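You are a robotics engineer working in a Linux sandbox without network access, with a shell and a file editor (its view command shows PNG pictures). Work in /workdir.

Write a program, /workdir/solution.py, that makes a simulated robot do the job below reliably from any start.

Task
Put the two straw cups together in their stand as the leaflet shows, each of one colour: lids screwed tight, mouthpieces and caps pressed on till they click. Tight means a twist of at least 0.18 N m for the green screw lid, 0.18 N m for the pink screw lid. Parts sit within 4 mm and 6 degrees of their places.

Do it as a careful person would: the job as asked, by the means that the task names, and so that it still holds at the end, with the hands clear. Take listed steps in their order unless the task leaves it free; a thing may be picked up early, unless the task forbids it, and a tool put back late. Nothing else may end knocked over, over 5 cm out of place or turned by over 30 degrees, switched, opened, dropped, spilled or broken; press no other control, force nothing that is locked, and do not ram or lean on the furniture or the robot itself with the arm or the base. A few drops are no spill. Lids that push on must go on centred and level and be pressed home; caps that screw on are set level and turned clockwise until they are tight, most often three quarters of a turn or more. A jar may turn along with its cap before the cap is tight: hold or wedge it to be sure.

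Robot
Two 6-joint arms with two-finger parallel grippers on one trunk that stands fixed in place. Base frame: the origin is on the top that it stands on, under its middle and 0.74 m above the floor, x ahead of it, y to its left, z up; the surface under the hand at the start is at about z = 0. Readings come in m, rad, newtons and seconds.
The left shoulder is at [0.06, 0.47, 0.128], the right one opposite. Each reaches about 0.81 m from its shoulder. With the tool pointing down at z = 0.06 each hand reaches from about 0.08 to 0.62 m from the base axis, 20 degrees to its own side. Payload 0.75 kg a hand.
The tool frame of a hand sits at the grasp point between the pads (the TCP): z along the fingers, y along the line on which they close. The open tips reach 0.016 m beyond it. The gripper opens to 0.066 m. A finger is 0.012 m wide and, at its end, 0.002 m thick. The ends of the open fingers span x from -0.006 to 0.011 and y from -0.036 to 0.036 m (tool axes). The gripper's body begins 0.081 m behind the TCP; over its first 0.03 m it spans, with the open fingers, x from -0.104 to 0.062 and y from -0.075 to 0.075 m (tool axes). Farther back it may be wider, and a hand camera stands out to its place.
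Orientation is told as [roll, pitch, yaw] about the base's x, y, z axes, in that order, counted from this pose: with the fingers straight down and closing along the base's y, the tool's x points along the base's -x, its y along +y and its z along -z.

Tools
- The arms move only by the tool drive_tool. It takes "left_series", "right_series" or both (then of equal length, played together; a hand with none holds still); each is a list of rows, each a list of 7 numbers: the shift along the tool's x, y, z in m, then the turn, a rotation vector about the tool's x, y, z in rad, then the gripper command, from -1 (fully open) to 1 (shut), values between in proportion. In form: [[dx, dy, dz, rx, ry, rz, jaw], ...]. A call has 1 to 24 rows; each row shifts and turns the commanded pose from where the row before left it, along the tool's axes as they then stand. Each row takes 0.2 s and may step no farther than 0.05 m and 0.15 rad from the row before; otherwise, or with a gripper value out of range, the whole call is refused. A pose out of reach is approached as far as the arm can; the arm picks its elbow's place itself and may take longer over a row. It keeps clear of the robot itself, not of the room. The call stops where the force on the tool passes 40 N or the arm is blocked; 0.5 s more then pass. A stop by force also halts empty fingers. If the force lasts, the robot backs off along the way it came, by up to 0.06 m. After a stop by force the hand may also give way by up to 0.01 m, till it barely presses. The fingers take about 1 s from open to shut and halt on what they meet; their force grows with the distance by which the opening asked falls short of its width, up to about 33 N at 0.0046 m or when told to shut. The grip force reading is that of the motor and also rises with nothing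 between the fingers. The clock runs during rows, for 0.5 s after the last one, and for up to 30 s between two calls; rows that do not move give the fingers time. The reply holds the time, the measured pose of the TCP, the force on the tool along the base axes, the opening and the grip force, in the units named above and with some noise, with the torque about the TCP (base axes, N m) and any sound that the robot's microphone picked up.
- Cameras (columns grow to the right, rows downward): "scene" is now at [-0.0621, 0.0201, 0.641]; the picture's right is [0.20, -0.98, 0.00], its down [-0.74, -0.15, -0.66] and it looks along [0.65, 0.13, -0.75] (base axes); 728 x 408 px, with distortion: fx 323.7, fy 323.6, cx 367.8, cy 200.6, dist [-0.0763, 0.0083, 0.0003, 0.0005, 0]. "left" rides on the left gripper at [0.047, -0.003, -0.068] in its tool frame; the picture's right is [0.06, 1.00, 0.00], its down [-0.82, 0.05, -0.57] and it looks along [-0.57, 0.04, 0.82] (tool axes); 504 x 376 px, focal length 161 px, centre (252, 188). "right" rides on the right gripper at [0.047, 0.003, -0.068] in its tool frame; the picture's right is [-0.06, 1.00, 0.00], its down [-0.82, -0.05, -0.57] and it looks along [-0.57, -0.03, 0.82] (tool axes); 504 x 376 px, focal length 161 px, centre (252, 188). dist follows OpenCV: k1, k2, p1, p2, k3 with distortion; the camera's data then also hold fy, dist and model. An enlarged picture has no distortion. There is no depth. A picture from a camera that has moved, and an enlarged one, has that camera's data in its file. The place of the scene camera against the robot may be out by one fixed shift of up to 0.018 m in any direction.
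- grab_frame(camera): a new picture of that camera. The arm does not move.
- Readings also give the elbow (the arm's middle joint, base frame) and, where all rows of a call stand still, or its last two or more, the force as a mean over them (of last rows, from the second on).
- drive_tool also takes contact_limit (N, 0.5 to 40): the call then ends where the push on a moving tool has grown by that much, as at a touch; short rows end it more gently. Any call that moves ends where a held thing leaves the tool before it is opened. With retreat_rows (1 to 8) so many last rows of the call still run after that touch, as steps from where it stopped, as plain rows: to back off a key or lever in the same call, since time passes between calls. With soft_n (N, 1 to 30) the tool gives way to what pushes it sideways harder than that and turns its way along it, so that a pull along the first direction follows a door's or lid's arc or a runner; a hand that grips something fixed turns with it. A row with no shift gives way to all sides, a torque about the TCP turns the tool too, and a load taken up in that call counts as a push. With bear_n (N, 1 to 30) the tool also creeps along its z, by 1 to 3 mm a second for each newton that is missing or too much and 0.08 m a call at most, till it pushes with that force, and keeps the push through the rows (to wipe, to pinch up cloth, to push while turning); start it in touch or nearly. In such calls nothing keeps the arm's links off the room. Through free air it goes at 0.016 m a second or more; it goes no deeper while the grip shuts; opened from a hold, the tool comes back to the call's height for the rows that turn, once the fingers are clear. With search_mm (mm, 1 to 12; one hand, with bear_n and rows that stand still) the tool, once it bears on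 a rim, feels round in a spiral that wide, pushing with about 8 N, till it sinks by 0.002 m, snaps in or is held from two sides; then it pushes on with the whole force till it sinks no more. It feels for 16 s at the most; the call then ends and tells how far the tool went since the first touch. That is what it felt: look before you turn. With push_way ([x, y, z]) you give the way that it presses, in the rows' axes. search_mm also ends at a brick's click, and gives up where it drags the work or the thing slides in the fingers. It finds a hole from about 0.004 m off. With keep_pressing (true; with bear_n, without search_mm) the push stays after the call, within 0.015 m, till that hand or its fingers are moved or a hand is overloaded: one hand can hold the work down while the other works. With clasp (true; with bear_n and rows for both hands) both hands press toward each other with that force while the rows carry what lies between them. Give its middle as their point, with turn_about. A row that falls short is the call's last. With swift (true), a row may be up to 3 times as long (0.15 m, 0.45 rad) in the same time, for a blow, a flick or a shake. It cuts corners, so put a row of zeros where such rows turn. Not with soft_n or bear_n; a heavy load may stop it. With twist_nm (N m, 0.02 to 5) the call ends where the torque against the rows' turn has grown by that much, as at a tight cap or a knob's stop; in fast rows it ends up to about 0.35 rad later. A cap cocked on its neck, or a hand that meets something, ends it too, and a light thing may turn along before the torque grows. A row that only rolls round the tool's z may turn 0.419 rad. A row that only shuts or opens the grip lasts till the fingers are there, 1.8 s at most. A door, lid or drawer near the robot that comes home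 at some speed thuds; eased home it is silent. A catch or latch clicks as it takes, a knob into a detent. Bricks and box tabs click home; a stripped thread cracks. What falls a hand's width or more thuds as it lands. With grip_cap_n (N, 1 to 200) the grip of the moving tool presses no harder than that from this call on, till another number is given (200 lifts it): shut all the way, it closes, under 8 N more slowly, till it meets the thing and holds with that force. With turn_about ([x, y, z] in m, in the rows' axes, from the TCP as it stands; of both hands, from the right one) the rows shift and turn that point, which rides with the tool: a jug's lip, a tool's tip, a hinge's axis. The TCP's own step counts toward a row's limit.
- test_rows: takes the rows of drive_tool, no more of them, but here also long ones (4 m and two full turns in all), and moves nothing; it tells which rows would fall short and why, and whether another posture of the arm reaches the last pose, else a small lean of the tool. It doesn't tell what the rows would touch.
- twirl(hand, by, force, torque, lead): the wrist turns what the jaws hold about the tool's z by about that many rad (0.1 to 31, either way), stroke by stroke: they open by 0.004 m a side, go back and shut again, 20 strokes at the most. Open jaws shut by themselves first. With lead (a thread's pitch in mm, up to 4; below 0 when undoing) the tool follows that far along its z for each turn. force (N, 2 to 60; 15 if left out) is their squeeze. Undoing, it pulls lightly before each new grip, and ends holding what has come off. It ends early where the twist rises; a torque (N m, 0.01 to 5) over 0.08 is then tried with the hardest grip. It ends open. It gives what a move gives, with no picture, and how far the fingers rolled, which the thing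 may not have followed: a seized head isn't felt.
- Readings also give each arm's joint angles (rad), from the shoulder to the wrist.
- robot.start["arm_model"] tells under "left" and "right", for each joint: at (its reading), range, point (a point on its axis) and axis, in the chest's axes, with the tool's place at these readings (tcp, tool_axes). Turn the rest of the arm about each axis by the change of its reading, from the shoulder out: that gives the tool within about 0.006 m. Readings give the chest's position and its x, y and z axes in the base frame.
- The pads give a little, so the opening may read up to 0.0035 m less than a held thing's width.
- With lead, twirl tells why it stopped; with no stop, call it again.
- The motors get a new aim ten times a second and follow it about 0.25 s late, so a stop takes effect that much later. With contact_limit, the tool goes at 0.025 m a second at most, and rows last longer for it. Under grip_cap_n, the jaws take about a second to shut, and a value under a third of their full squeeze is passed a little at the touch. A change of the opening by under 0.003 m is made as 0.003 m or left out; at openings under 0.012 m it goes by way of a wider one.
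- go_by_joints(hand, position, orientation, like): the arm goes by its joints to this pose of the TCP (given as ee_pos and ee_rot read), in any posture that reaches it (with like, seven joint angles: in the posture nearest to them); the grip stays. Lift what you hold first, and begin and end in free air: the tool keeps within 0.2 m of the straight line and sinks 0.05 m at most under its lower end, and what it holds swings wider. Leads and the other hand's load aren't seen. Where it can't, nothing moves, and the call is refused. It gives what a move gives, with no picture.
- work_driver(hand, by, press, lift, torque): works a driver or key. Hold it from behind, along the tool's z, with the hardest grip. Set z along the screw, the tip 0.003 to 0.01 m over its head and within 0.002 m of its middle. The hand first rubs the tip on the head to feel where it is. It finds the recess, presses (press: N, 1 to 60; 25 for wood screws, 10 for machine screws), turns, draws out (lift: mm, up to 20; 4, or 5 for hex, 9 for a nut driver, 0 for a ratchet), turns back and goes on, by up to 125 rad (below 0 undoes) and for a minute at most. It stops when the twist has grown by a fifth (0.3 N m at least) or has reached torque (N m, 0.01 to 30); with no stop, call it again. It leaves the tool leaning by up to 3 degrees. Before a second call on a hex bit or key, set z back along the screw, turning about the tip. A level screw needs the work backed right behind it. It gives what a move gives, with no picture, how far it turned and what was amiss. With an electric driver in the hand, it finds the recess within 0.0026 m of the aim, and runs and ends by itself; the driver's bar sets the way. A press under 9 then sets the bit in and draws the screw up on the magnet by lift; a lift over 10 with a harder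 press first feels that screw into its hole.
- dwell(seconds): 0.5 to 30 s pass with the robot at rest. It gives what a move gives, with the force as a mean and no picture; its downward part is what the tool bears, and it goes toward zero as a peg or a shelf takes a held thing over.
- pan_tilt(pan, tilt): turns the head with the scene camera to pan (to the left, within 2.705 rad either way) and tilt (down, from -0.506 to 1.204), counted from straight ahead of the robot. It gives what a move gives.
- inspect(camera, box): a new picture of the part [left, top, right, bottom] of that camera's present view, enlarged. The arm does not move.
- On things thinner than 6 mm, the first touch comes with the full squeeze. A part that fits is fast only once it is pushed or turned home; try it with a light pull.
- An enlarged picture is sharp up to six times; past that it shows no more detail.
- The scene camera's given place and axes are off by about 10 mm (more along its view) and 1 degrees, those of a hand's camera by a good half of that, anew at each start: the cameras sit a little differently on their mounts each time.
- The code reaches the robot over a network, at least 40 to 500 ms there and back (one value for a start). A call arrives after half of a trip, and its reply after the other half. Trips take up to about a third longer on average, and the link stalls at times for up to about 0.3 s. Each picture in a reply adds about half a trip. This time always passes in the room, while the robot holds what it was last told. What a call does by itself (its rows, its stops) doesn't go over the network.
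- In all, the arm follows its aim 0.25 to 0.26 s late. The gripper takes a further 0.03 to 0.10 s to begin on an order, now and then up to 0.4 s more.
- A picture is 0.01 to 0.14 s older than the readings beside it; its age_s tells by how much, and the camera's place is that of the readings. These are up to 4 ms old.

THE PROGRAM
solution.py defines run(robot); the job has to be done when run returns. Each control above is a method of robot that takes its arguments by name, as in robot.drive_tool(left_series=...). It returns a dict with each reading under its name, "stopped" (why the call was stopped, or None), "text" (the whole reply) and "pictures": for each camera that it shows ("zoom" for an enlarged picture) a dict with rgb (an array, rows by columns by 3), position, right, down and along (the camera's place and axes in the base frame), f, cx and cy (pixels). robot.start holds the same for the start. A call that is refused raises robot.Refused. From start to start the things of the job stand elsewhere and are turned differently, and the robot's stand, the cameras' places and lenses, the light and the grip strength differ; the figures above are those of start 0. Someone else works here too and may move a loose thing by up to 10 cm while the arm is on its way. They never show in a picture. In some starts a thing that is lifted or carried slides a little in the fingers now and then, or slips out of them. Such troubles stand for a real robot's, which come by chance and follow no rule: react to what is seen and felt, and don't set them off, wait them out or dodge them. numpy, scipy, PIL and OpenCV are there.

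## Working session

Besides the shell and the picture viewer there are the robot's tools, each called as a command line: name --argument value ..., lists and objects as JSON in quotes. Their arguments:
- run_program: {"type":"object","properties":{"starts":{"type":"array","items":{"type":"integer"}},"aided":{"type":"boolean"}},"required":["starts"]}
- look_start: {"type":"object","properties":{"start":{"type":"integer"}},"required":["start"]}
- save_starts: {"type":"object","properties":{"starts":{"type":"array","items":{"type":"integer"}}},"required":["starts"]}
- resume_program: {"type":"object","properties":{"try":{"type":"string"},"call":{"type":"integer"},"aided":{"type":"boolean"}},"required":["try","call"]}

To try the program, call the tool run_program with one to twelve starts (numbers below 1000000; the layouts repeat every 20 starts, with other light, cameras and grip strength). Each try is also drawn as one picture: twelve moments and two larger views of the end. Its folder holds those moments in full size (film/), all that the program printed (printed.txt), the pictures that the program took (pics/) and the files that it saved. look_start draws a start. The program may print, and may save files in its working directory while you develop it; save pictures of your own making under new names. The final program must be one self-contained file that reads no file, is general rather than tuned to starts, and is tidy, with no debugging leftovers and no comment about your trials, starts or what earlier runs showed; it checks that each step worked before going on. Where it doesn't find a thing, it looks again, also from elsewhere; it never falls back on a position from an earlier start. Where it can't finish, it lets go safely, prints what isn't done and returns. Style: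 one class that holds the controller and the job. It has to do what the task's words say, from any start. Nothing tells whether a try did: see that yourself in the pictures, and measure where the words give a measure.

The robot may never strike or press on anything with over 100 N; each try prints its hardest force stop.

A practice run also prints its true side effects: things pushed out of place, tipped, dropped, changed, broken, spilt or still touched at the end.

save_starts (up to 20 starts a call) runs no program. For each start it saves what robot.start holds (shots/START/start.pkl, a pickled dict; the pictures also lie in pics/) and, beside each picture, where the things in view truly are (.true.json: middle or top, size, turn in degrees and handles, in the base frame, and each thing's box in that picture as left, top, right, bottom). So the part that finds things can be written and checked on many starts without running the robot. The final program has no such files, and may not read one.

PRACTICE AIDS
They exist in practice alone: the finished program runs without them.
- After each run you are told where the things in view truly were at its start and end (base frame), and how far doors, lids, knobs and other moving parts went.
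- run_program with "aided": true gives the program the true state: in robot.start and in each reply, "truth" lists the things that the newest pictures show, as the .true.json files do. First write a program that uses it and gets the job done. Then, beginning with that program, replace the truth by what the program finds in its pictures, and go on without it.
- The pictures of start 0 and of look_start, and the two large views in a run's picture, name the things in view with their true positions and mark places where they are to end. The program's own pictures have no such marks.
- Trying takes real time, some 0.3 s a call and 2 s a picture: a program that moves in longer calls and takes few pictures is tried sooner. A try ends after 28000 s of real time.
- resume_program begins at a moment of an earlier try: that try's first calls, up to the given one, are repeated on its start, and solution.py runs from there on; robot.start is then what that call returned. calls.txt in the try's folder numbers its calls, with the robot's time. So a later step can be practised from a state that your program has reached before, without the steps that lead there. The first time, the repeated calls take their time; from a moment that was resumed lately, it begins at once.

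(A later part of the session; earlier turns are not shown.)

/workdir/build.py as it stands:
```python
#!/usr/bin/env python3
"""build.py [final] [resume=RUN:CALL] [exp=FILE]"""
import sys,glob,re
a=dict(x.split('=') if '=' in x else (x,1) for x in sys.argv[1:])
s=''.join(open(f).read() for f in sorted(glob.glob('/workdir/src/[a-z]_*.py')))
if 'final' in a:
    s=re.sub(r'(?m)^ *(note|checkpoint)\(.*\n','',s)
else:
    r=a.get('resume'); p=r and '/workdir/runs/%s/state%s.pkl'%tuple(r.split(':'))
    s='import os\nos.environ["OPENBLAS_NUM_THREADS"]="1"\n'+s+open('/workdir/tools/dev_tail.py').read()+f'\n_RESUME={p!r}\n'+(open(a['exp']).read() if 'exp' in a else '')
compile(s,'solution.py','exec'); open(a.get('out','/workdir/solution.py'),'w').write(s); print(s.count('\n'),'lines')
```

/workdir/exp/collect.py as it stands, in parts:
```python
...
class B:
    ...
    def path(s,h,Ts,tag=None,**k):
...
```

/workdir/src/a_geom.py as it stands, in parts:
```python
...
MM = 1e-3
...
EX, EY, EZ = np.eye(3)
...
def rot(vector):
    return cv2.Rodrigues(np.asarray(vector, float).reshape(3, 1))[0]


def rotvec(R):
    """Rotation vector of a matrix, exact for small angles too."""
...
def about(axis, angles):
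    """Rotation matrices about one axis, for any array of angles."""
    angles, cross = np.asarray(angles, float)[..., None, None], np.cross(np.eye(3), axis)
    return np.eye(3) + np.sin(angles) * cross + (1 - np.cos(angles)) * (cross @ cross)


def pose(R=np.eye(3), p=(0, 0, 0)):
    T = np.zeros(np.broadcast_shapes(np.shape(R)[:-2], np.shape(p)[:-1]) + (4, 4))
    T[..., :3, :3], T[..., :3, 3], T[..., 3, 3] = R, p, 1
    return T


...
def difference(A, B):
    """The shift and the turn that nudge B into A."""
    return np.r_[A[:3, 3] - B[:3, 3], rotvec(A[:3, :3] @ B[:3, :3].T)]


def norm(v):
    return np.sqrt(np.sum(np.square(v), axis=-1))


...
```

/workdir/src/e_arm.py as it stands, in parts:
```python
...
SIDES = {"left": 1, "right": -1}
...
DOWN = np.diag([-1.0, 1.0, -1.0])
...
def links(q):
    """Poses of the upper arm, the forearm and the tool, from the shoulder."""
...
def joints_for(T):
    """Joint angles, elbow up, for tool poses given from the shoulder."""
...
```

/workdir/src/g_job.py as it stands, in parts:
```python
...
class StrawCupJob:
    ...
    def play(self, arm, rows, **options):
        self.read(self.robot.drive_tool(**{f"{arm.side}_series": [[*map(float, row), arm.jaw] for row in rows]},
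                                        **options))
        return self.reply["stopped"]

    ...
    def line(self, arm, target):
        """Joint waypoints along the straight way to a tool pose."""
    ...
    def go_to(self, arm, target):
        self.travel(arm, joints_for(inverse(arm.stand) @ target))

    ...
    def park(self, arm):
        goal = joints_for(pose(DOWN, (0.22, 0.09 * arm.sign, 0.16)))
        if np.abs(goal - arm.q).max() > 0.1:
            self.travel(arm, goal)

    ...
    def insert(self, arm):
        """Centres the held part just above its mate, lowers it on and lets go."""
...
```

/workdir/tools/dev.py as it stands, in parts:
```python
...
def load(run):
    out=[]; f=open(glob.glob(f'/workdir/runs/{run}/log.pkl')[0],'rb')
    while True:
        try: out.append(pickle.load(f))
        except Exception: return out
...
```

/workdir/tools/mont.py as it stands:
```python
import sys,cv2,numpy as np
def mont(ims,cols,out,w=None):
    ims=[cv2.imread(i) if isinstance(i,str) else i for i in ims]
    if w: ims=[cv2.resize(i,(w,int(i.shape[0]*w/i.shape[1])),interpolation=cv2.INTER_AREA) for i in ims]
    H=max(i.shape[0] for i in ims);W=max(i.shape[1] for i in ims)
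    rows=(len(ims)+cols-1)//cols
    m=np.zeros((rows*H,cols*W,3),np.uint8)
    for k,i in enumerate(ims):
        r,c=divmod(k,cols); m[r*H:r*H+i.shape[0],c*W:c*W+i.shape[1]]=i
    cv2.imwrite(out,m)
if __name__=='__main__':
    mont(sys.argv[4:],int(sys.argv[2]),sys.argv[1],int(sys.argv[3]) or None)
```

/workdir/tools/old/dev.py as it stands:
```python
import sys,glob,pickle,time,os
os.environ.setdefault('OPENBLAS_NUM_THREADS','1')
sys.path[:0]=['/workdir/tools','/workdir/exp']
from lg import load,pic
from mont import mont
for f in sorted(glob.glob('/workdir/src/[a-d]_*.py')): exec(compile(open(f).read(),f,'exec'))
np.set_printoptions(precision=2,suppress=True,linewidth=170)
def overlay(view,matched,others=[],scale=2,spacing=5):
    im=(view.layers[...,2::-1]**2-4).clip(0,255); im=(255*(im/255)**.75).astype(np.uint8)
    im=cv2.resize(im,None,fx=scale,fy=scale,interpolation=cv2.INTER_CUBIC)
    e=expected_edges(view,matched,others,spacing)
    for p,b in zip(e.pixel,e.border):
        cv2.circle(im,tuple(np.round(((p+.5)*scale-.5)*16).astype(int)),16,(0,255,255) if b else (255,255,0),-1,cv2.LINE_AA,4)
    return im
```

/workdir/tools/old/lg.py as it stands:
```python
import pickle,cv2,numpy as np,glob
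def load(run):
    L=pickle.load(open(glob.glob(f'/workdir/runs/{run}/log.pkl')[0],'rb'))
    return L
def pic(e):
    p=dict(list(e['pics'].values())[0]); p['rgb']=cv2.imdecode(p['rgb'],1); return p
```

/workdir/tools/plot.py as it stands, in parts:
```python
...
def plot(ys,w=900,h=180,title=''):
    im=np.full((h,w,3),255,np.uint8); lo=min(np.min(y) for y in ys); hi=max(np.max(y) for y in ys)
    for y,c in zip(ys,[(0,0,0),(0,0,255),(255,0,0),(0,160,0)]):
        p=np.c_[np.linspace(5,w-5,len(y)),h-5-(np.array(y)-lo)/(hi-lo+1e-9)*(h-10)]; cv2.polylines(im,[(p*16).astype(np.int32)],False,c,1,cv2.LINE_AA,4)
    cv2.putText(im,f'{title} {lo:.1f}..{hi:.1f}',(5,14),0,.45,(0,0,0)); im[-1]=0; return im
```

run_program --starts '[1,4]' --aided true

```text
start 1: the program ran to its end; ended at 253 s after 220 calls; force stops 0; side effects: none; picture: runs/010_start1/film.png
truly, at the start (base frame, m): green cup middle [0.116, 0.27, 0.046], turned 154.0 degrees; green handle ring middle [0.298, 0.379, 0.033], turned 167.0 degrees; green valve straw middle [0.273, 0.29, 0.027], turned -33.0 degrees; pink cup middle [0.211, 0.153, 0.055], turned -170.0 degrees; pink handle ring middle [0.388, -0.235, 0.039], turned -90.0 degrees; pink valve straw middle [0.488, -0.218, 0.057], turned 110.0 degrees; green screw lid middle [0.187, 0.035, 0.023], turned -75.0 degrees; green mouthpiece middle [0.211, 0.222, 0.017], turned -75.0 degrees; green dust cap middle [0.499, 0.395, 0.022], turned -19.0 degrees; pink screw lid middle [0.225, -0.24, 0.023], turned -90.0 degrees; pink mouthpiece middle [0.235, -0.07, 0.017], turned -59.0 degrees; pink dust cap middle [0.145, -0.091, 0.022], turned -18.0 degrees; white cup stand middle [0.31, 0.05, 0.024], turned -90.0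 degrees; straw cup board middle [0.31, 0.05, 0.044], turned -90.0 degrees; straw cup leaflet middle [0.59, 0.079, 0.133], turned -89.0 degrees
truly, at the end (base frame, m): green cup middle [0.116, 0.27, 0.046], turned 154.0 degrees; green handle ring middle [0.298, 0.379, 0.033], turned 167.0 degrees; green valve straw middle [0.273, 0.29, 0.027], turned -33.0 degrees; pink cup middle [0.211, 0.153, 0.055], turned -170.0 degrees; pink handle ring middle [0.388, -0.235, 0.039], turned -90.0 degrees; pink valve straw middle [0.488, -0.218, 0.057], turned 110.0 degrees; green screw lid middle [0.187, 0.035, 0.023], turned -75.0 degrees; green mouthpiece middle [0.211, 0.222, 0.017], turned -75.0 degrees; green dust cap middle [0.499, 0.395, 0.022], turned -19.0 degrees; pink screw lid middle [0.225, -0.24, 0.023], turned -90.0 degrees; pink mouthpiece middle [0.235, -0.07, 0.017], turned -59.0 degrees; pink dust cap middle [0.145, -0.091, 0.022], turned -18.0 degrees; white cup stand middle [0.31, 0.05, 0.024], turned -90.0 degrees; straw cup board middle [0.31, 0.05, 0.044], turned -90.0 degrees; yellow t-shirt middle [0.286, 0.668, 0.032], its own corners (two of the hem, then the upper outer ends) [[0.29, 0.589, 0.001], [0.282, 0.661, 0.001], [0.384, 0.717, 0.001], [0.209, 0.613, 0.001]], the middle of its top edge [0.309, 0.752, 0.005], 21% lying open; straw cup leaflet middle [0.59, 0.079, 0.133], turned -89.0 degrees

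start 4: the program ran to its end; ended at 280 s after 220 calls; force stops 0; side effects: none; picture: runs/010_start4/film.png
truly, at the start (base frame, m): green cup middle [0.127, 0.084, 0.046], turned 166.0 degrees; green handle ring middle [0.394, 0.351, 0.028], turned -120.0 degrees; green valve straw middle [0.475, 0.227, 0.024], turned -75.0 degrees; pink cup middle [0.463, -0.036, 0.055], turned 121.0 degrees; pink handle ring middle [0.438, -0.285, 0.039], turned -90.0 degrees; pink valve straw middle [0.162, -0.205, 0.057], turned 94.0 degrees; green screw lid middle [0.275, 0.29, 0.023], turned -90.0 degrees; green mouthpiece middle [0.476, -0.125, 0.017], turned -65.0 degrees; green dust cap middle [0.526, 0.322, 0.025], turned -36.0 degrees; pink screw lid middle [0.275, -0.29, 0.023], turned -90.0 degrees; pink mouthpiece middle [0.26, 0.028, 0.017], turned -2.0 degrees; pink dust cap middle [0.224, -0.026, 0.031], turned -68.0 degrees; white cup stand middle [0.36, 0.0, 0.024], turned -90.0 degrees; straw cup board middle [0.36, 0.0, 0.044], turned -90.0 degrees; straw cup leaflet middle [0.637, 0.003, 0.133], turned -90.0 degrees
truly, at the end (base frame, m): green cup middle [0.127, 0.084, 0.046], turned 166.0 degrees; green handle ring middle [0.394, 0.351, 0.028], turned -120.0 degrees; green valve straw middle [0.475, 0.227, 0.024], turned -75.0 degrees; pink cup middle [0.463, -0.036, 0.055], turned 121.0 degrees; pink handle ring middle [0.438, -0.285, 0.039], turned -90.0 degrees; pink valve straw middle [0.162, -0.205, 0.057], turned 94.0 degrees; green screw lid middle [0.275, 0.29, 0.023], turned -90.0 degrees; green mouthpiece middle [0.476, -0.125, 0.017], turned -65.0 degrees; green dust cap middle [0.526, 0.322, 0.025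], turned -36.0 degrees; pink screw lid middle [0.275, -0.29, 0.023], turned -90.0 degrees; pink mouthpiece middle [0.26, 0.028, 0.017], turned -2.0 degrees; pink dust cap middle [0.224, -0.026, 0.031], turned -68.0 degrees; white cup stand middle [0.36, 0.0, 0.024], turned -90.0 degrees; straw cup board middle [0.36, 0.0, 0.044], turned -90.0 degrees; yellow t-shirt middle [0.336, 0.618, 0.032], its own corners (two of the hem, then the upper outer ends) [[0.34, 0.539, 0.001], [0.332, 0.611, 0.001], [0.434, 0.667, 0.001], [0.259, 0.563, 0.001]], the middle of its top edge [0.359, 0.702, 0.005], 21% lying open; straw cup leaflet middle [0.637, 0.003, 0.133], turned -90.0 degrees
```

```bash
cd /workdir/tools; cat plot.py; cat > t7.py <<'E'
from dev import *
def ser(run,side='right'):
    L=load(run); sh=np.array([0.0598,0.47*SIDES[side],0.128])
    def T(r):
        a,b,c=r[side+'_ee_rot']; return pose(about(EZ,c)@about(EY,b)@about(EX,a)@DOWN,r[side+'_ee_pos']-sh)
    C=T(L[0][2]); out=[]
    for i,(n,a,r) in enumerate(L):
        for row in a.get(side+'_series',[]): C=C@pose(rot(row[3:6]),row[:3])
        if 'time' in r: out.append(np.r_[i,n=='drive_tool',r['time'],joints_for(C),joints_for(T(r)),np.delete(r[side+'_joint angles'],2)])
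    return np.array(out)
if __name__=='__main__':
    S=ser(sys.argv[1]); S=S[np.flatnonzero(S[:,1]==0)[1]:][:110]
    im=np.full((6*190,1800,3),255,np.uint8)
    for j in range(6):
        c,q=S[:,3+j]*1e3,S[:,9+j]*1e3; y0=95+190*j; sc=3.5
        for g in range(-20,21,10): cv2.line(im,(0,int(y0-g*sc)),(1800,int(y0-g*sc)),(200,200,200) if g else (0,0,0))
        for k in range(1,len(S)):
            x=k*16; d=np.clip(c[k]-c[k-1],-26,26)
            if S[k,1]: cv2.rectangle(im,(x-4,y0),(x+4,int(y0-d*sc)),(255,200,150),-1)
            cv2.line(im,(x-16,int(y0-(c-q)[k-1]*sc)),(x,int(y0-(c-q)[k]*sc)),(0,0,255)); cv2.circle(im,(x,int(y0-(c-q)[k]*sc)),3,(0,0,0) if S[k,1] else (0,0,255),-1)
    cv2.imwrite('../pics/a.png',im)
E
python3 t7.py 010_start4
```

```text
import cv2,numpy as np
def plot(ys,w=900,h=180,title=''):
    im=np.full((h,w,3),255,np.uint8); lo=min(np.min(y) for y in ys); hi=max(np.max(y) for y in ys)
    for y,c in zip(ys,[(0,0,0),(0,0,255),(255,0,0),(0,160,0)]):
        p=np.c_[np.linspace(5,w-5,len(y)),h-5-(np.array(y)-lo)/(hi-lo+1e-9)*(h-10)]; cv2.polylines(im,[(p*16).astype(np.int32)],False,c,1,cv2.LINE_AA,4)
    cv2.putText(im,f'{title} {lo:.1f}..{hi:.1f}',(5,14),0,.45,(0,0,0)); im[-1]=0; return im
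```

View /workdir/pics/a.png

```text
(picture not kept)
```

```bash
cd /workdir/tools; cat > t8.py <<'E'
from t7 import *
np.set_printoptions(precision=1,formatter={'float':lambda x:'%5.1f'%x})
for run in ['010_start1','010_start4']:
    S=ser(run); S=S[np.flatnonzero(S[:,1]==0)[1]:]
    k=np.flatnonzero((S[2:,1]==0)&(S[1:-1,1]==0))+2
    print(run,'noise ik',np.std(S[k,9:15]-S[k-1,9:15],0)*707,'joints',np.std(S[k,15:]-S[k-1,15:],0)*707)
    TT=lambda q:links(q)[2]
    print('noise cart',np.std([difference(TT(S[i,9:15]),TT(S[i-1,9:15])) for i in k],0)*707)
    m=[i for i in range(4,len(S)-3) if S[i,1] and np.abs(S[i,3:9]-S[i-1,3:9]).max()>1e-6]
    E=[]
    for i in m:
        dc=difference(TT(S[i,3:9]),TT(S[i-1,3:9]))*1e3; q1=S[i+1:i+4,9:15].mean(0); q0=S[i-3:i,9:15].mean(0)
        E.append((S[i,3:9]-q1)*1e3)
        if run[-1]=='1' and len(E)<30: print((S[i,3:9]-S[i-1,3:9])*1e3,(q1-q0)*1e3,E[-1],'%.1f %.1f'%(norm(dc[:3]),norm(dc[3:])))
    print(np.std(E,0))
E
python3 t8.py; python3 - <<'E'
import sys; sys.path.insert(0,'/workdir/tools')
from dev import *
L=load('010_start1'); print(L[10][2]['text']); print(L[10][2]['right_ee_pos'],L[10][2]['right_ee_rot'])
E
```

```text
010_start1 noise ik [  0.2   0.6   0.9   0.3   0.8   0.3] joints [  0.2   0.6   0.6   0.4   0.5   0.1]
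noise cart [  0.1   0.1   0.1   0.5   0.5   0.3]
[ -4.3  -0.0   3.0   2.4   0.2   4.4] [ -0.3   1.8   1.3   2.3   0.9   4.3] [ -1.2   8.7  -0.7  -0.3   3.9   2.6] 1.9 9.2
[ -0.0  -0.0   0.0  -2.2  10.4  -0.0] [ -0.2   1.6  -1.2   0.1  12.4  -0.7] [ -0.8   6.0   1.3  -2.2   0.4   3.6] 2.1 10.6
[ -1.0   0.1  -9.0  -3.0   0.1  -0.0] [ -0.3   0.7  -1.2  -3.0  -0.8   3.0] [ -1.5   5.4  -6.6  -2.2   1.3   0.6] 3.2 9.5
[-25.3 -26.7 -32.4  38.8 -35.0 -16.4] [-25.0  -3.7 -33.8  33.7 -31.5 -15.6] [ -1.7 -17.4  -5.6   3.1  -1.5  -0.1] 25.0 101.3
[ -4.1   4.7  -0.0   0.0   0.0   5.9] [ -3.3  -1.4  -1.7   1.2  -2.1   0.9] [ -2.4 -11.3  -3.9   1.8   0.7   4.9] 3.1 10.9
[ -2.5  -0.0   0.0  -0.0  -8.9   1.6] [ -6.3  -2.3   1.7   5.4 -10.3   1.6] [  1.3  -9.3  -4.4  -3.6   1.1   4.9] 2.2 9.7
[  0.0   0.0   0.0   2.0  -0.0  -2.7] [ -0.0  -1.6   0.8  -0.2  -0.5  -0.0] [  1.4  -7.7  -5.1  -1.4   1.6   2.2] 0.4 3.6
[ -9.0  23.5  49.3 -18.1   5.9   7.6] [ -7.3   3.6  49.9 -12.0   3.3   6.0] [ -0.2  12.9  -6.6  -7.4   5.0   3.7] 28.5 82.6
[  3.7   0.0   2.1   0.0  -0.0   8.4] [ -0.0   2.1   2.6  -1.0  -1.2   8.9] [  3.5  10.8  -7.2  -6.4   6.2   3.3] 2.0 5.0
[ -0.0  -1.0   5.4   9.8   3.0   0.1] [  0.0   0.6   2.8   2.8   0.8   0.3] [  3.4   9.3  -5.2   0.6   8.9   3.0] 2.7 12.2
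[  0.0  -0.0   0.0  -5.7   3.8  -8.3] [  0.7   1.7   0.0  -1.7   1.8  -4.6] [  2.8   7.6  -5.2  -3.4  10.9  -0.7] 1.4 10.2
[  2.4 -63.1  -9.7 -10.3 -22.4 -24.0] [  1.0 -41.5  -7.0 -10.2 -11.6 -29.4] [  4.1 -14.8  -7.4  -3.6  -0.7   4.8] 34.0 98.2
[ -0.0  -0.0   2.3  -1.4  -6.8  -2.6] [  0.8  -1.7  -1.7  -0.7  -1.8   1.8] [  3.4 -13.0  -3.4  -4.3  -5.7   0.5] 1.2 5.4
[ -0.0   4.1  -3.5   0.0   3.5  -0.0] [  0.7  -0.2  -2.6  -0.6  -1.4   0.0] [  2.7  -8.3  -3.9  -3.5   0.1   0.8] 1.0 4.1
[  0.0   0.0  -0.0  -9.4   1.3  -0.1] [ -0.3  -3.2   3.1  -5.8  -5.2  -0.7] [  3.0  -5.1  -7.0  -7.1   6.6   1.4] 1.9 9.5
[ 49.3  93.1 -11.5  18.6  14.3  10.5] [ 50.2  78.8 -13.7  12.4  20.2   5.3] [  2.1   9.1  -4.5  -0.9   0.4   6.7] 51.6 105.0
[ -0.0  -0.3   1.4   0.0   6.6  -4.6] [  0.5   1.4   1.3  -1.4   0.6   2.3] [  1.6   7.5  -4.4   0.5   6.5  -0.2] 1.6 9.1
[ -0.0   7.1  -9.3  -6.2   0.8 -12.5] [  0.7   7.3 -11.4  -2.3   8.2 -11.9] [  1.0   6.8  -2.3  -3.5  -1.2  -0.7] 2.3 13.2
[ -0.0  -0.0   1.4  -0.0  -8.5  14.6] [  0.0   2.7  -4.3  -2.7  -0.6   7.7] [  1.0   4.1   3.5  -0.8  -9.2   6.2] 1.5 16.2
[ 36.3 -95.0  -8.1  38.9 -15.2  -2.5] [ 36.3 -77.9   5.5  38.0 -29.4   4.5] [  0.9 -13.0 -10.1   0.2   5.7  -1.0] 56.0 131.5
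[  0.0  -1.1   0.0  -3.5  -1.7  -2.7] [  0.3  -1.6  -2.5   0.2   0.7  -0.7] [  0.5 -12.4  -7.6  -3.5   3.3  -3.0] 0.9 5.0
[  0.0   0.0  -0.0  -0.0  -6.0   2.9] [  0.4  -1.3  -0.4  -5.8  -3.2  -0.2] [  0.3 -10.6  -7.1   2.1   0.9   0.2] 1.2 6.6
[  6.1   0.0  -0.0   0.0  -1.4   1.6] [  4.4  -1.6  -0.5   0.4  -2.0   0.4] [  2.1  -9.0  -6.6   1.7   1.5   1.4] 3.1 4.8
[-52.2  19.7   7.1  -4.2   6.2  26.0] [-47.9   0.0   5.0  -1.6   0.4  24.0] [ -2.6  10.7  -3.9  -0.4   7.2   3.1] 29.6 85.4
[ -7.0 -13.1   0.2  -0.1  -3.6 -12.9] [ -6.0  -1.1   6.1   0.3  -4.4  -8.0] [ -3.5  -1.3  -9.8  -0.8   8.1  -1.9] 7.4 17.4
[ -0.9  13.6 -14.1  -9.4   0.2  -0.1] [ -2.2   5.5 -17.7  -5.0   5.9  -4.8] [ -2.1   7.1  -6.6  -5.3   2.6   2.9] 4.7 9.5
[  9.3  13.0  -7.0   0.0   0.2  -0.1] [  3.2   8.9  -2.8  -0.4  -2.0   0.2] [  4.0  11.2 -10.8  -4.9   4.7   2.6] 6.8 11.2
[ 18.6   1.0  46.3   6.3  33.5 -30.9] [ 19.1   2.3  37.3  -0.7  33.1 -26.5] [  3.4   9.7  -1.6   2.1   5.0  -1.9] 22.7 95.4
[  9.9  26.9  -0.3   0.1  -2.1  -7.3] [  9.7  26.2  -0.2   2.0   1.2  -4.2] [  3.5  10.3  -1.7   0.2   1.6  -5.0] 14.1 30.0
[  2.1   8.9   4.3   3.1   4.4   3.1]
010_start4 noise ik [  0.2   0.6   1.1   0.2   1.0   0.2] joints [  0.2   0.5   0.6   0.3   0.4   0.1]
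noise cart [  0.1   0.1   0.1   0.5   0.5   0.2]
[  2.0   8.9   5.8   2.8   4.5   2.8]
time: 22.0
left_ee_pos: [0.2787, 0.56, 0.2869]
left_ee_rot: [-0.012, 0.0, -0.002]
left_contact_force: [2.1, 0.4, 1.0]
left_mean force: [2.13, 0.49, 0.93]
left_torque: [0.04, -0.06, -0.01]
left_finger_gap: 0.0659
left_grasp_force: 0.2
left_joint angles: [-0.401, -0.384, 0.0, 1.759, 0.012, 1.772, -0.401]
left_elbow: [0.0067, 0.4479, 0.4291]
right_ee_pos: [0.3507, -0.0747, 0.179]
right_ee_rot: [-0.064, 0.06, 0.784]
right_contact_force: [-1.3, -1.9, -0.3]
right_mean force: [-1.11, -1.75, 0.51]
right_torque: [0.06, -0.13, -0.01]
right_finger_gap: 0.0659
right_grasp_force: 0.0
right_joint angles: [0.958, 0.541, 0.0, 0.951, -0.054, 1.721, 0.166]
right_elbow: [0.1779, -0.302, 0.354]
chest position: [0.0001, 0.0001, 0.128]
chest axes: [[1.0, 0.0, 0.0], [0.0, 1.0, 0.0], [0.0, 0.0, 1.0]]
head pan, tilt: [-0.099, 1.044]
[0.3507, -0.0747, 0.179] [-0.064, 0.06, 0.784]
```

```bash
cd /workdir && cat > exp/e1.py <<'E'
def _experiment(job):
    arm=job.arms[1]
    for a in job.arms: job.park(a)
    job.go_to(arm,pose(about(EZ,0.94)@DOWN,(0.35,-0.07,0.16)))
    job.robot.dwell(seconds=2)
    def go(d,n=1,**k):
        job.play(arm,[np.r_[np.array(d)*MM/n,0,0,0]]*n+[np.zeros(6)]*3,**k)
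    for k in range(10): go((0,0,-20),3); go((0,0,20),3)
    for k in range(12): go((0,0.01,0))
    for k in range(20): go((0,0.4,0))
    for k in range(20): go((0,-0.4,0),contact_limit=30)
    for k in range(20): go((0,0.4,0),soft_n=30)
    for k in range(15): go((0,-2,0),5)
    for k in range(15): go((0,0,1.),2)
E
./build.py exp=exp/e1.py
```

```text
1584 lines
```

run_program --starts '[4]' --aided true

```text
start 4: the program ran to its end; ended at 234 s after 126 calls; force stops 0; side effects: none; picture: runs/011_start4/film.png
truly, at the start (base frame, m): green cup middle [0.127, 0.084, 0.046], turned 166.0 degrees; green handle ring middle [0.394, 0.351, 0.028], turned -120.0 degrees; green valve straw middle [0.475, 0.227, 0.024], turned -75.0 degrees; pink cup middle [0.463, -0.036, 0.055], turned 121.0 degrees; pink handle ring middle [0.438, -0.285, 0.039], turned -90.0 degrees; pink valve straw middle [0.162, -0.205, 0.057], turned 94.0 degrees; green screw lid middle [0.275, 0.29, 0.023], turned -90.0 degrees; green mouthpiece middle [0.476, -0.125, 0.017], turned -65.0 degrees; green dust cap middle [0.526, 0.322, 0.025], turned -36.0 degrees; pink screw lid middle [0.275, -0.29, 0.023], turned -90.0 degrees; pink mouthpiece middle [0.26, 0.028, 0.017], turned -2.0 degrees; pink dust cap middle [0.224, -0.026, 0.031], turned -68.0 degrees; white cup stand middle [0.36, 0.0, 0.024], turned -90.0 degrees; straw cup board middle [0.36, 0.0, 0.044], turned -90.0 degrees; straw cup leaflet middle [0.637, 0.003, 0.133], turned -90.0 degrees
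truly, at the end (base frame, m): green cup middle [0.127, 0.084, 0.046], turned 166.0 degrees; green handle ring middle [0.394, 0.351, 0.028], turned -120.0 degrees; green valve straw middle [0.475, 0.227, 0.024], turned -75.0 degrees; pink cup middle [0.463, -0.036, 0.055], turned 121.0 degrees; pink handle ring middle [0.438, -0.285, 0.039], turned -90.0 degrees; pink valve straw middle [0.162, -0.205, 0.057], turned 94.0 degrees; green screw lid middle [0.275, 0.29, 0.023], turned -90.0 degrees; green mouthpiece middle [0.476, -0.125, 0.017], turned -65.0 degrees; green dust cap middle [0.526, 0.322, 0.025], turned -36.0 degrees; pink screw lid middle [0.275, -0.29, 0.023], turned -90.0 degrees; pink mouthpiece middle [0.26, 0.028, 0.017], turned -2.0 degrees; pink dust cap middle [0.224, -0.026, 0.031], turned -68.0 degrees; white cup stand middle [0.36, 0.0, 0.024], turned -90.0 degrees; straw cup board middle [0.36, 0.0, 0.044], turned -90.0 degrees; yellow t-shirt middle [0.336, 0.618, 0.032], its own corners (two of the hem, then the upper outer ends) [[0.34, 0.539, 0.001], [0.332, 0.611, 0.001], [0.434, 0.667, 0.001], [0.259, 0.563, 0.001]], the middle of its top edge [0.359, 0.702, 0.005], 21% lying open; straw cup leaflet middle [0.637, 0.003, 0.133], turned -90.0 degrees
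```

```bash
cd /workdir/tools; cat > t9.py <<'E'
from t7 import *
from plot import plot
S=ser(sys.argv[1]); S=S[np.flatnonzero(S[:,1]==0)[1]:]
TT=lambda q:links(q)[2]
T0=TT(S[0,3:9]); f=lambda q:difference(inverse(T0)@TT(q),pose())*1e3
C=np.array([f(q) for q in S[:,3:9]]); Q=np.array([f(q) for q in S[:,9:15]])
ims=[]
for j in range(6):
    ims+=[plot([C[:,j],Q[:,j]],title='xyzXYZ'[j]),plot([(S[:,3+j]-S[0,3+j])*1e3,(S[:,15+j]-S[0,15+j])*1e3],title='q%d'%(j+1))]
mont(ims,2,'../pics/a.png')
E
python3 t9.py 011_start4
```

```text
(no output)
```

View /workdir/pics/a.png

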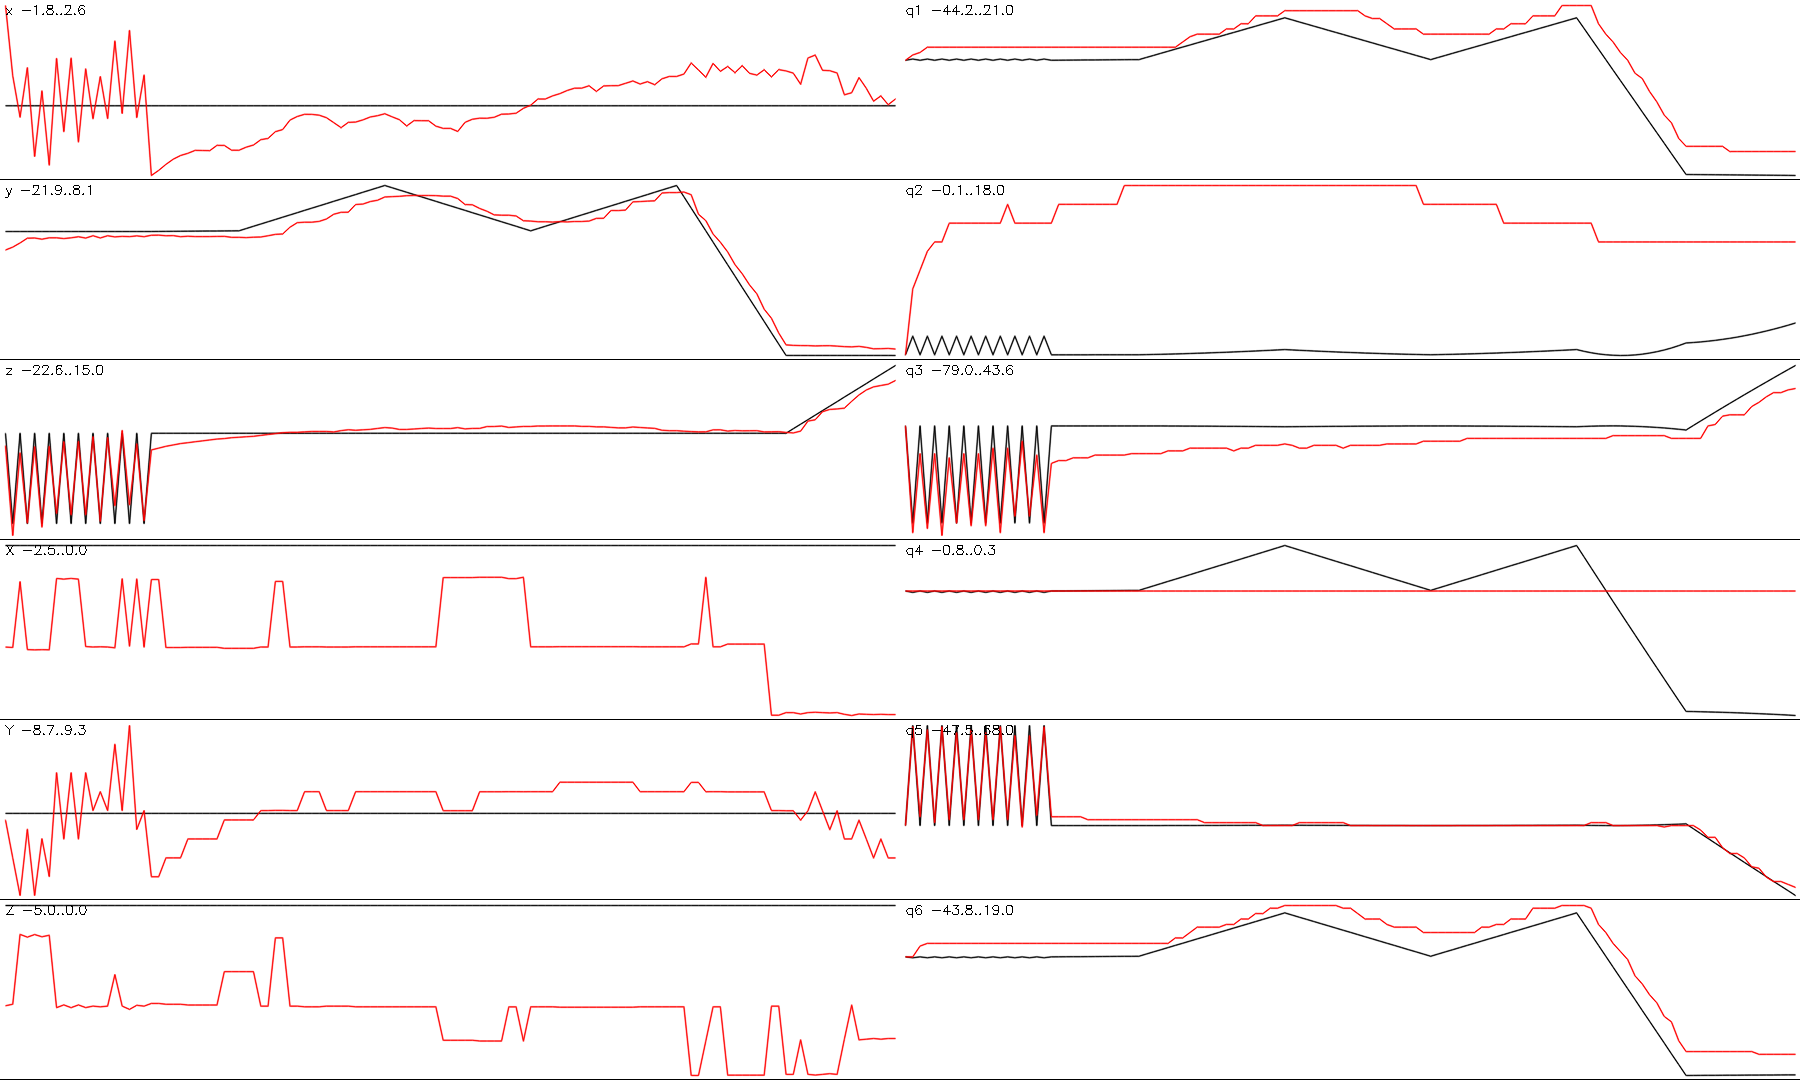

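```bash
cd /workdir && cat > exp/e1.py <<'E'
def _experiment(job):
    arm=job.arms[1]
    for a in job.arms: job.park(a)
    job.go_to(arm,pose(about(EZ,0.5)@DOWN,(0.35,-0.07,0.17)))
    job.robot.dwell(seconds=2)
    c=arm.q.copy()
    for j,d,n in [(3,1,24),(3,-1,16),(4,1,24),(4,-1,16),(1,3,20),(2,2,14),(0,1,16)]:
        for k in range(n):
            goal=c+np.eye(6)[j]*d*1e-3; T=links(np.array([c,goal]))[2]; c=goal
            job.play(arm,[np.r_[s[:3,3],rotvec(s)] for s in inverse(T[:-1])@T[1:]]+[np.zeros(6)])
E
./build.py exp=exp/e1.py
```

```text
1580 lines
```

run_program --starts '[4]' --aided true

```text
start 4: the program ran to its end; ended at 172 s after 134 calls; force stops 0; side effects: none; picture: runs/012_start4/film.png
truly, at the start (base frame, m): green cup middle [0.127, 0.084, 0.046], turned 166.0 degrees; green handle ring middle [0.394, 0.351, 0.028], turned -120.0 degrees; green valve straw middle [0.475, 0.227, 0.024], turned -75.0 degrees; pink cup middle [0.463, -0.036, 0.055], turned 121.0 degrees; pink handle ring middle [0.438, -0.285, 0.039], turned -90.0 degrees; pink valve straw middle [0.162, -0.205, 0.057], turned 94.0 degrees; green screw lid middle [0.275, 0.29, 0.023], turned -90.0 degrees; green mouthpiece middle [0.476, -0.125, 0.017], turned -65.0 degrees; green dust cap middle [0.526, 0.322, 0.025], turned -36.0 degrees; pink screw lid middle [0.275, -0.29, 0.023], turned -90.0 degrees; pink mouthpiece middle [0.26, 0.028, 0.017], turned -2.0 degrees; pink dust cap middle [0.224, -0.026, 0.031], turned -68.0 degrees; white cup stand middle [0.36, 0.0, 0.024], turned -90.0 degrees; straw cup board middle [0.36, 0.0, 0.044], turned -90.0 degrees; straw cup leaflet middle [0.637, 0.003, 0.133], turned -90.0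 degrees
truly, at the end (base frame, m): green cup middle [0.127, 0.084, 0.046], turned 166.0 degrees; green handle ring middle [0.394, 0.351, 0.028], turned -120.0 degrees; green valve straw middle [0.475, 0.227, 0.024], turned -75.0 degrees; pink cup middle [0.463, -0.036, 0.055], turned 121.0 degrees; pink handle ring middle [0.438, -0.285, 0.039], turned -90.0 degrees; pink valve straw middle [0.162, -0.205, 0.057], turned 94.0 degrees; green screw lid middle [0.275, 0.29, 0.023], turned -90.0 degrees; green mouthpiece middle [0.476, -0.125, 0.017], turned -65.0 degrees; green dust cap middle [0.526, 0.322, 0.025], turned -36.0 degrees; pink screw lid middle [0.275, -0.29, 0.023], turned -90.0 degrees; pink mouthpiece middle [0.26, 0.028, 0.017], turned -2.0 degrees; pink dust cap middle [0.224, -0.026, 0.031], turned -68.0 degrees; white cup stand middle [0.36, 0.0, 0.024], turned -90.0 degrees; straw cup board middle [0.36, 0.0, 0.044], turned -90.0 degrees; yellow t-shirt middle [0.336, 0.618, 0.032], its own corners (two of the hem, then the upper outer ends) [[0.34, 0.539, 0.001], [0.332, 0.611, 0.001], [0.434, 0.667, 0.001], [0.259, 0.563, 0.001]], the middle of its top edge [0.359, 0.702, 0.005], 21% lying open; straw cup leaflet middle [0.637, 0.003, 0.133], turned -90.0 degrees
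```

```bash
cd /workdir/tools; python3 t9.py 012_start4
```

```text
(no output)
```

View /workdir/pics/a.png

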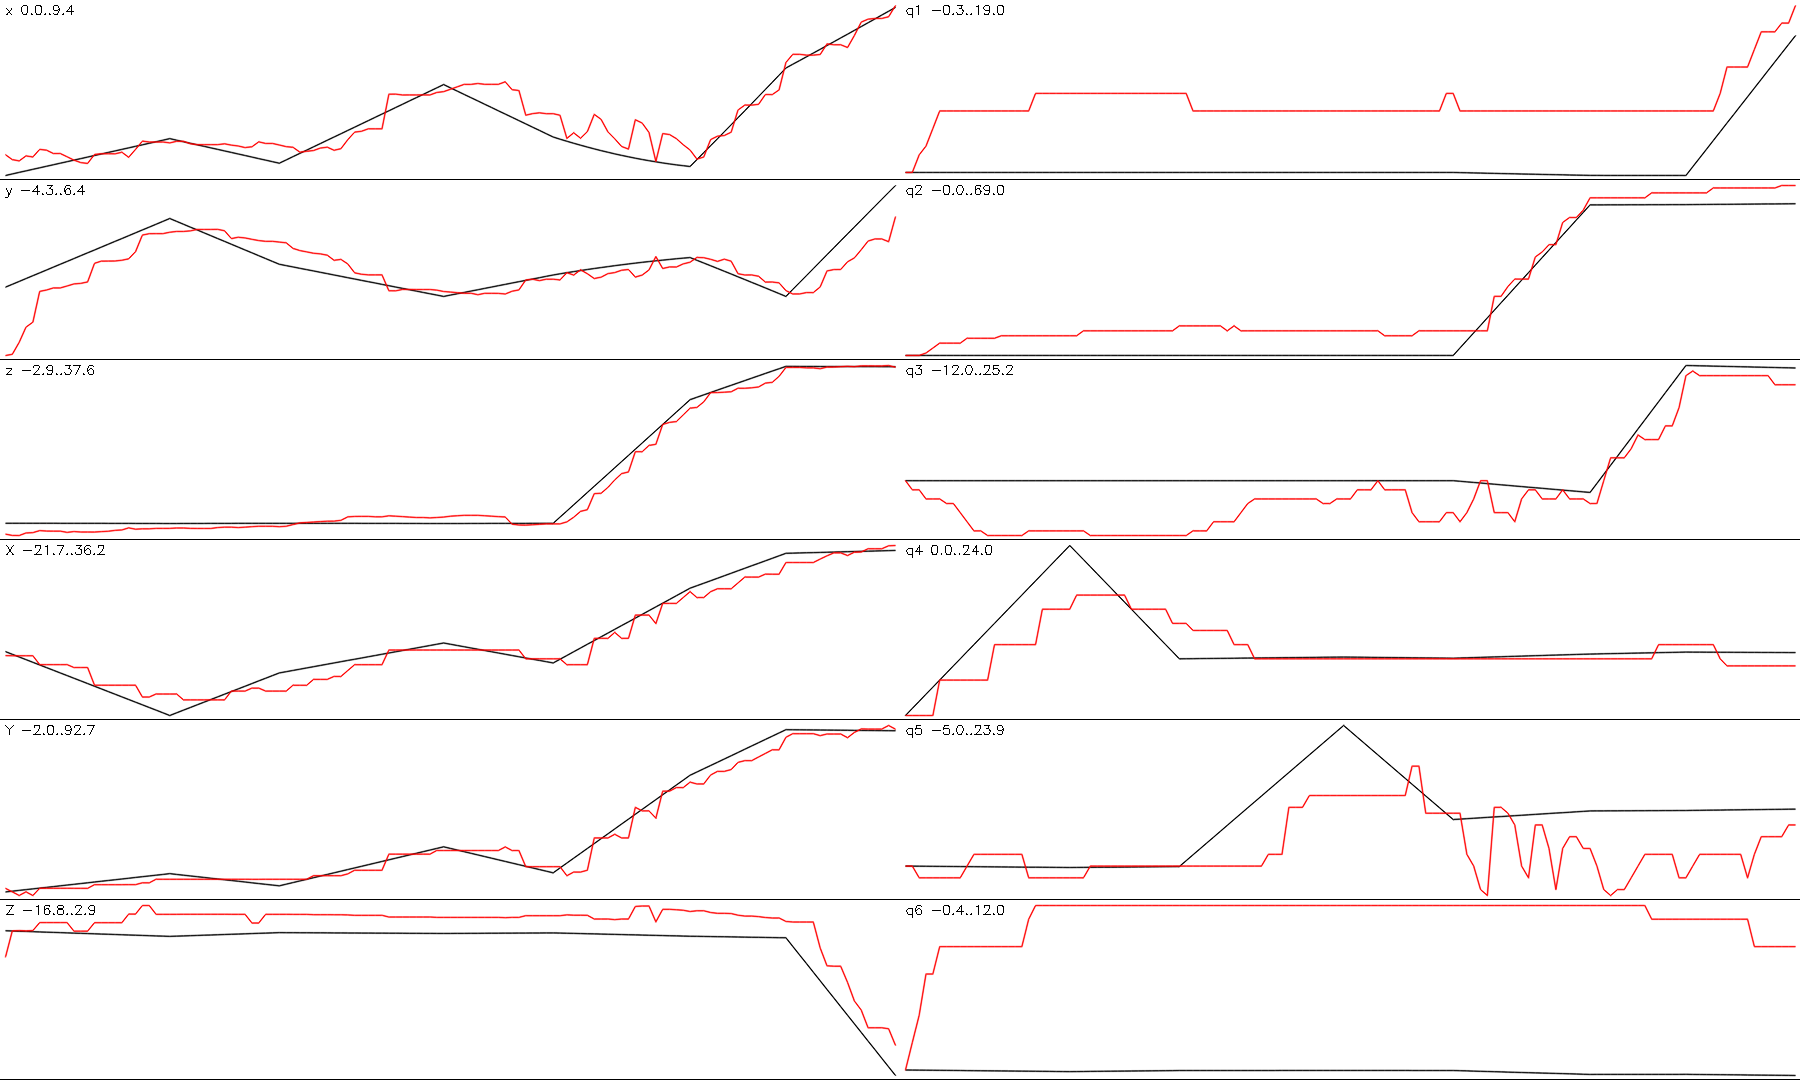

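```bash
cd /workdir/tools; cat > t9b.py <<'E'
from t7 import *
from scipy.spatial.transform import Rotation as Ro
S=ser(sys.argv[1]); S=S[np.flatnonzero(S[:,1]==0)[1]:]
def f(q):
    T=links(q)[2]; return np.r_[T[:3,3]+(0.0598,-.47,.128),Ro.from_matrix(T[:3,:3]@DOWN).as_euler('xyz')]*1e3
C=np.array([f(q) for q in S[:,3:9]]); Q=np.array([f(q) for q in S[:,9:15]])
ims=[]
for j in range(6):
    im=np.full((380,900,3),255,np.uint8); lo=min(C[:,j].min(),Q[:,j].min()); hi=max(C[:,j].max(),Q[:,j].max()); Y=lambda v:int(370-(v-lo)/(hi-lo)*360); g=1 if j<3 else 10
    for v in np.arange(np.ceil(lo/g)*g,hi,g): cv2.line(im,(0,Y(v)),(900,Y(v)),(210,210,210))
    for k in range(len(C)): cv2.circle(im,(int(k*890/len(C))+5,Y(C[k,j])),1,(0,0,0),-1); cv2.circle(im,(int(k*890/len(C))+5,Y(Q[k,j])),2,(0,0,255),-1)
    cv2.putText(im,'x y z roll pitch yaw'.split()[j],(400,20),0,.6,(0,0,0)); ims.append(im)
mont([ims[i] for i in (0,3,1,4,2,5)],2,'../pics/a.png')
E
python3 t9b.py 012_start4
```

```text
(no output)
```

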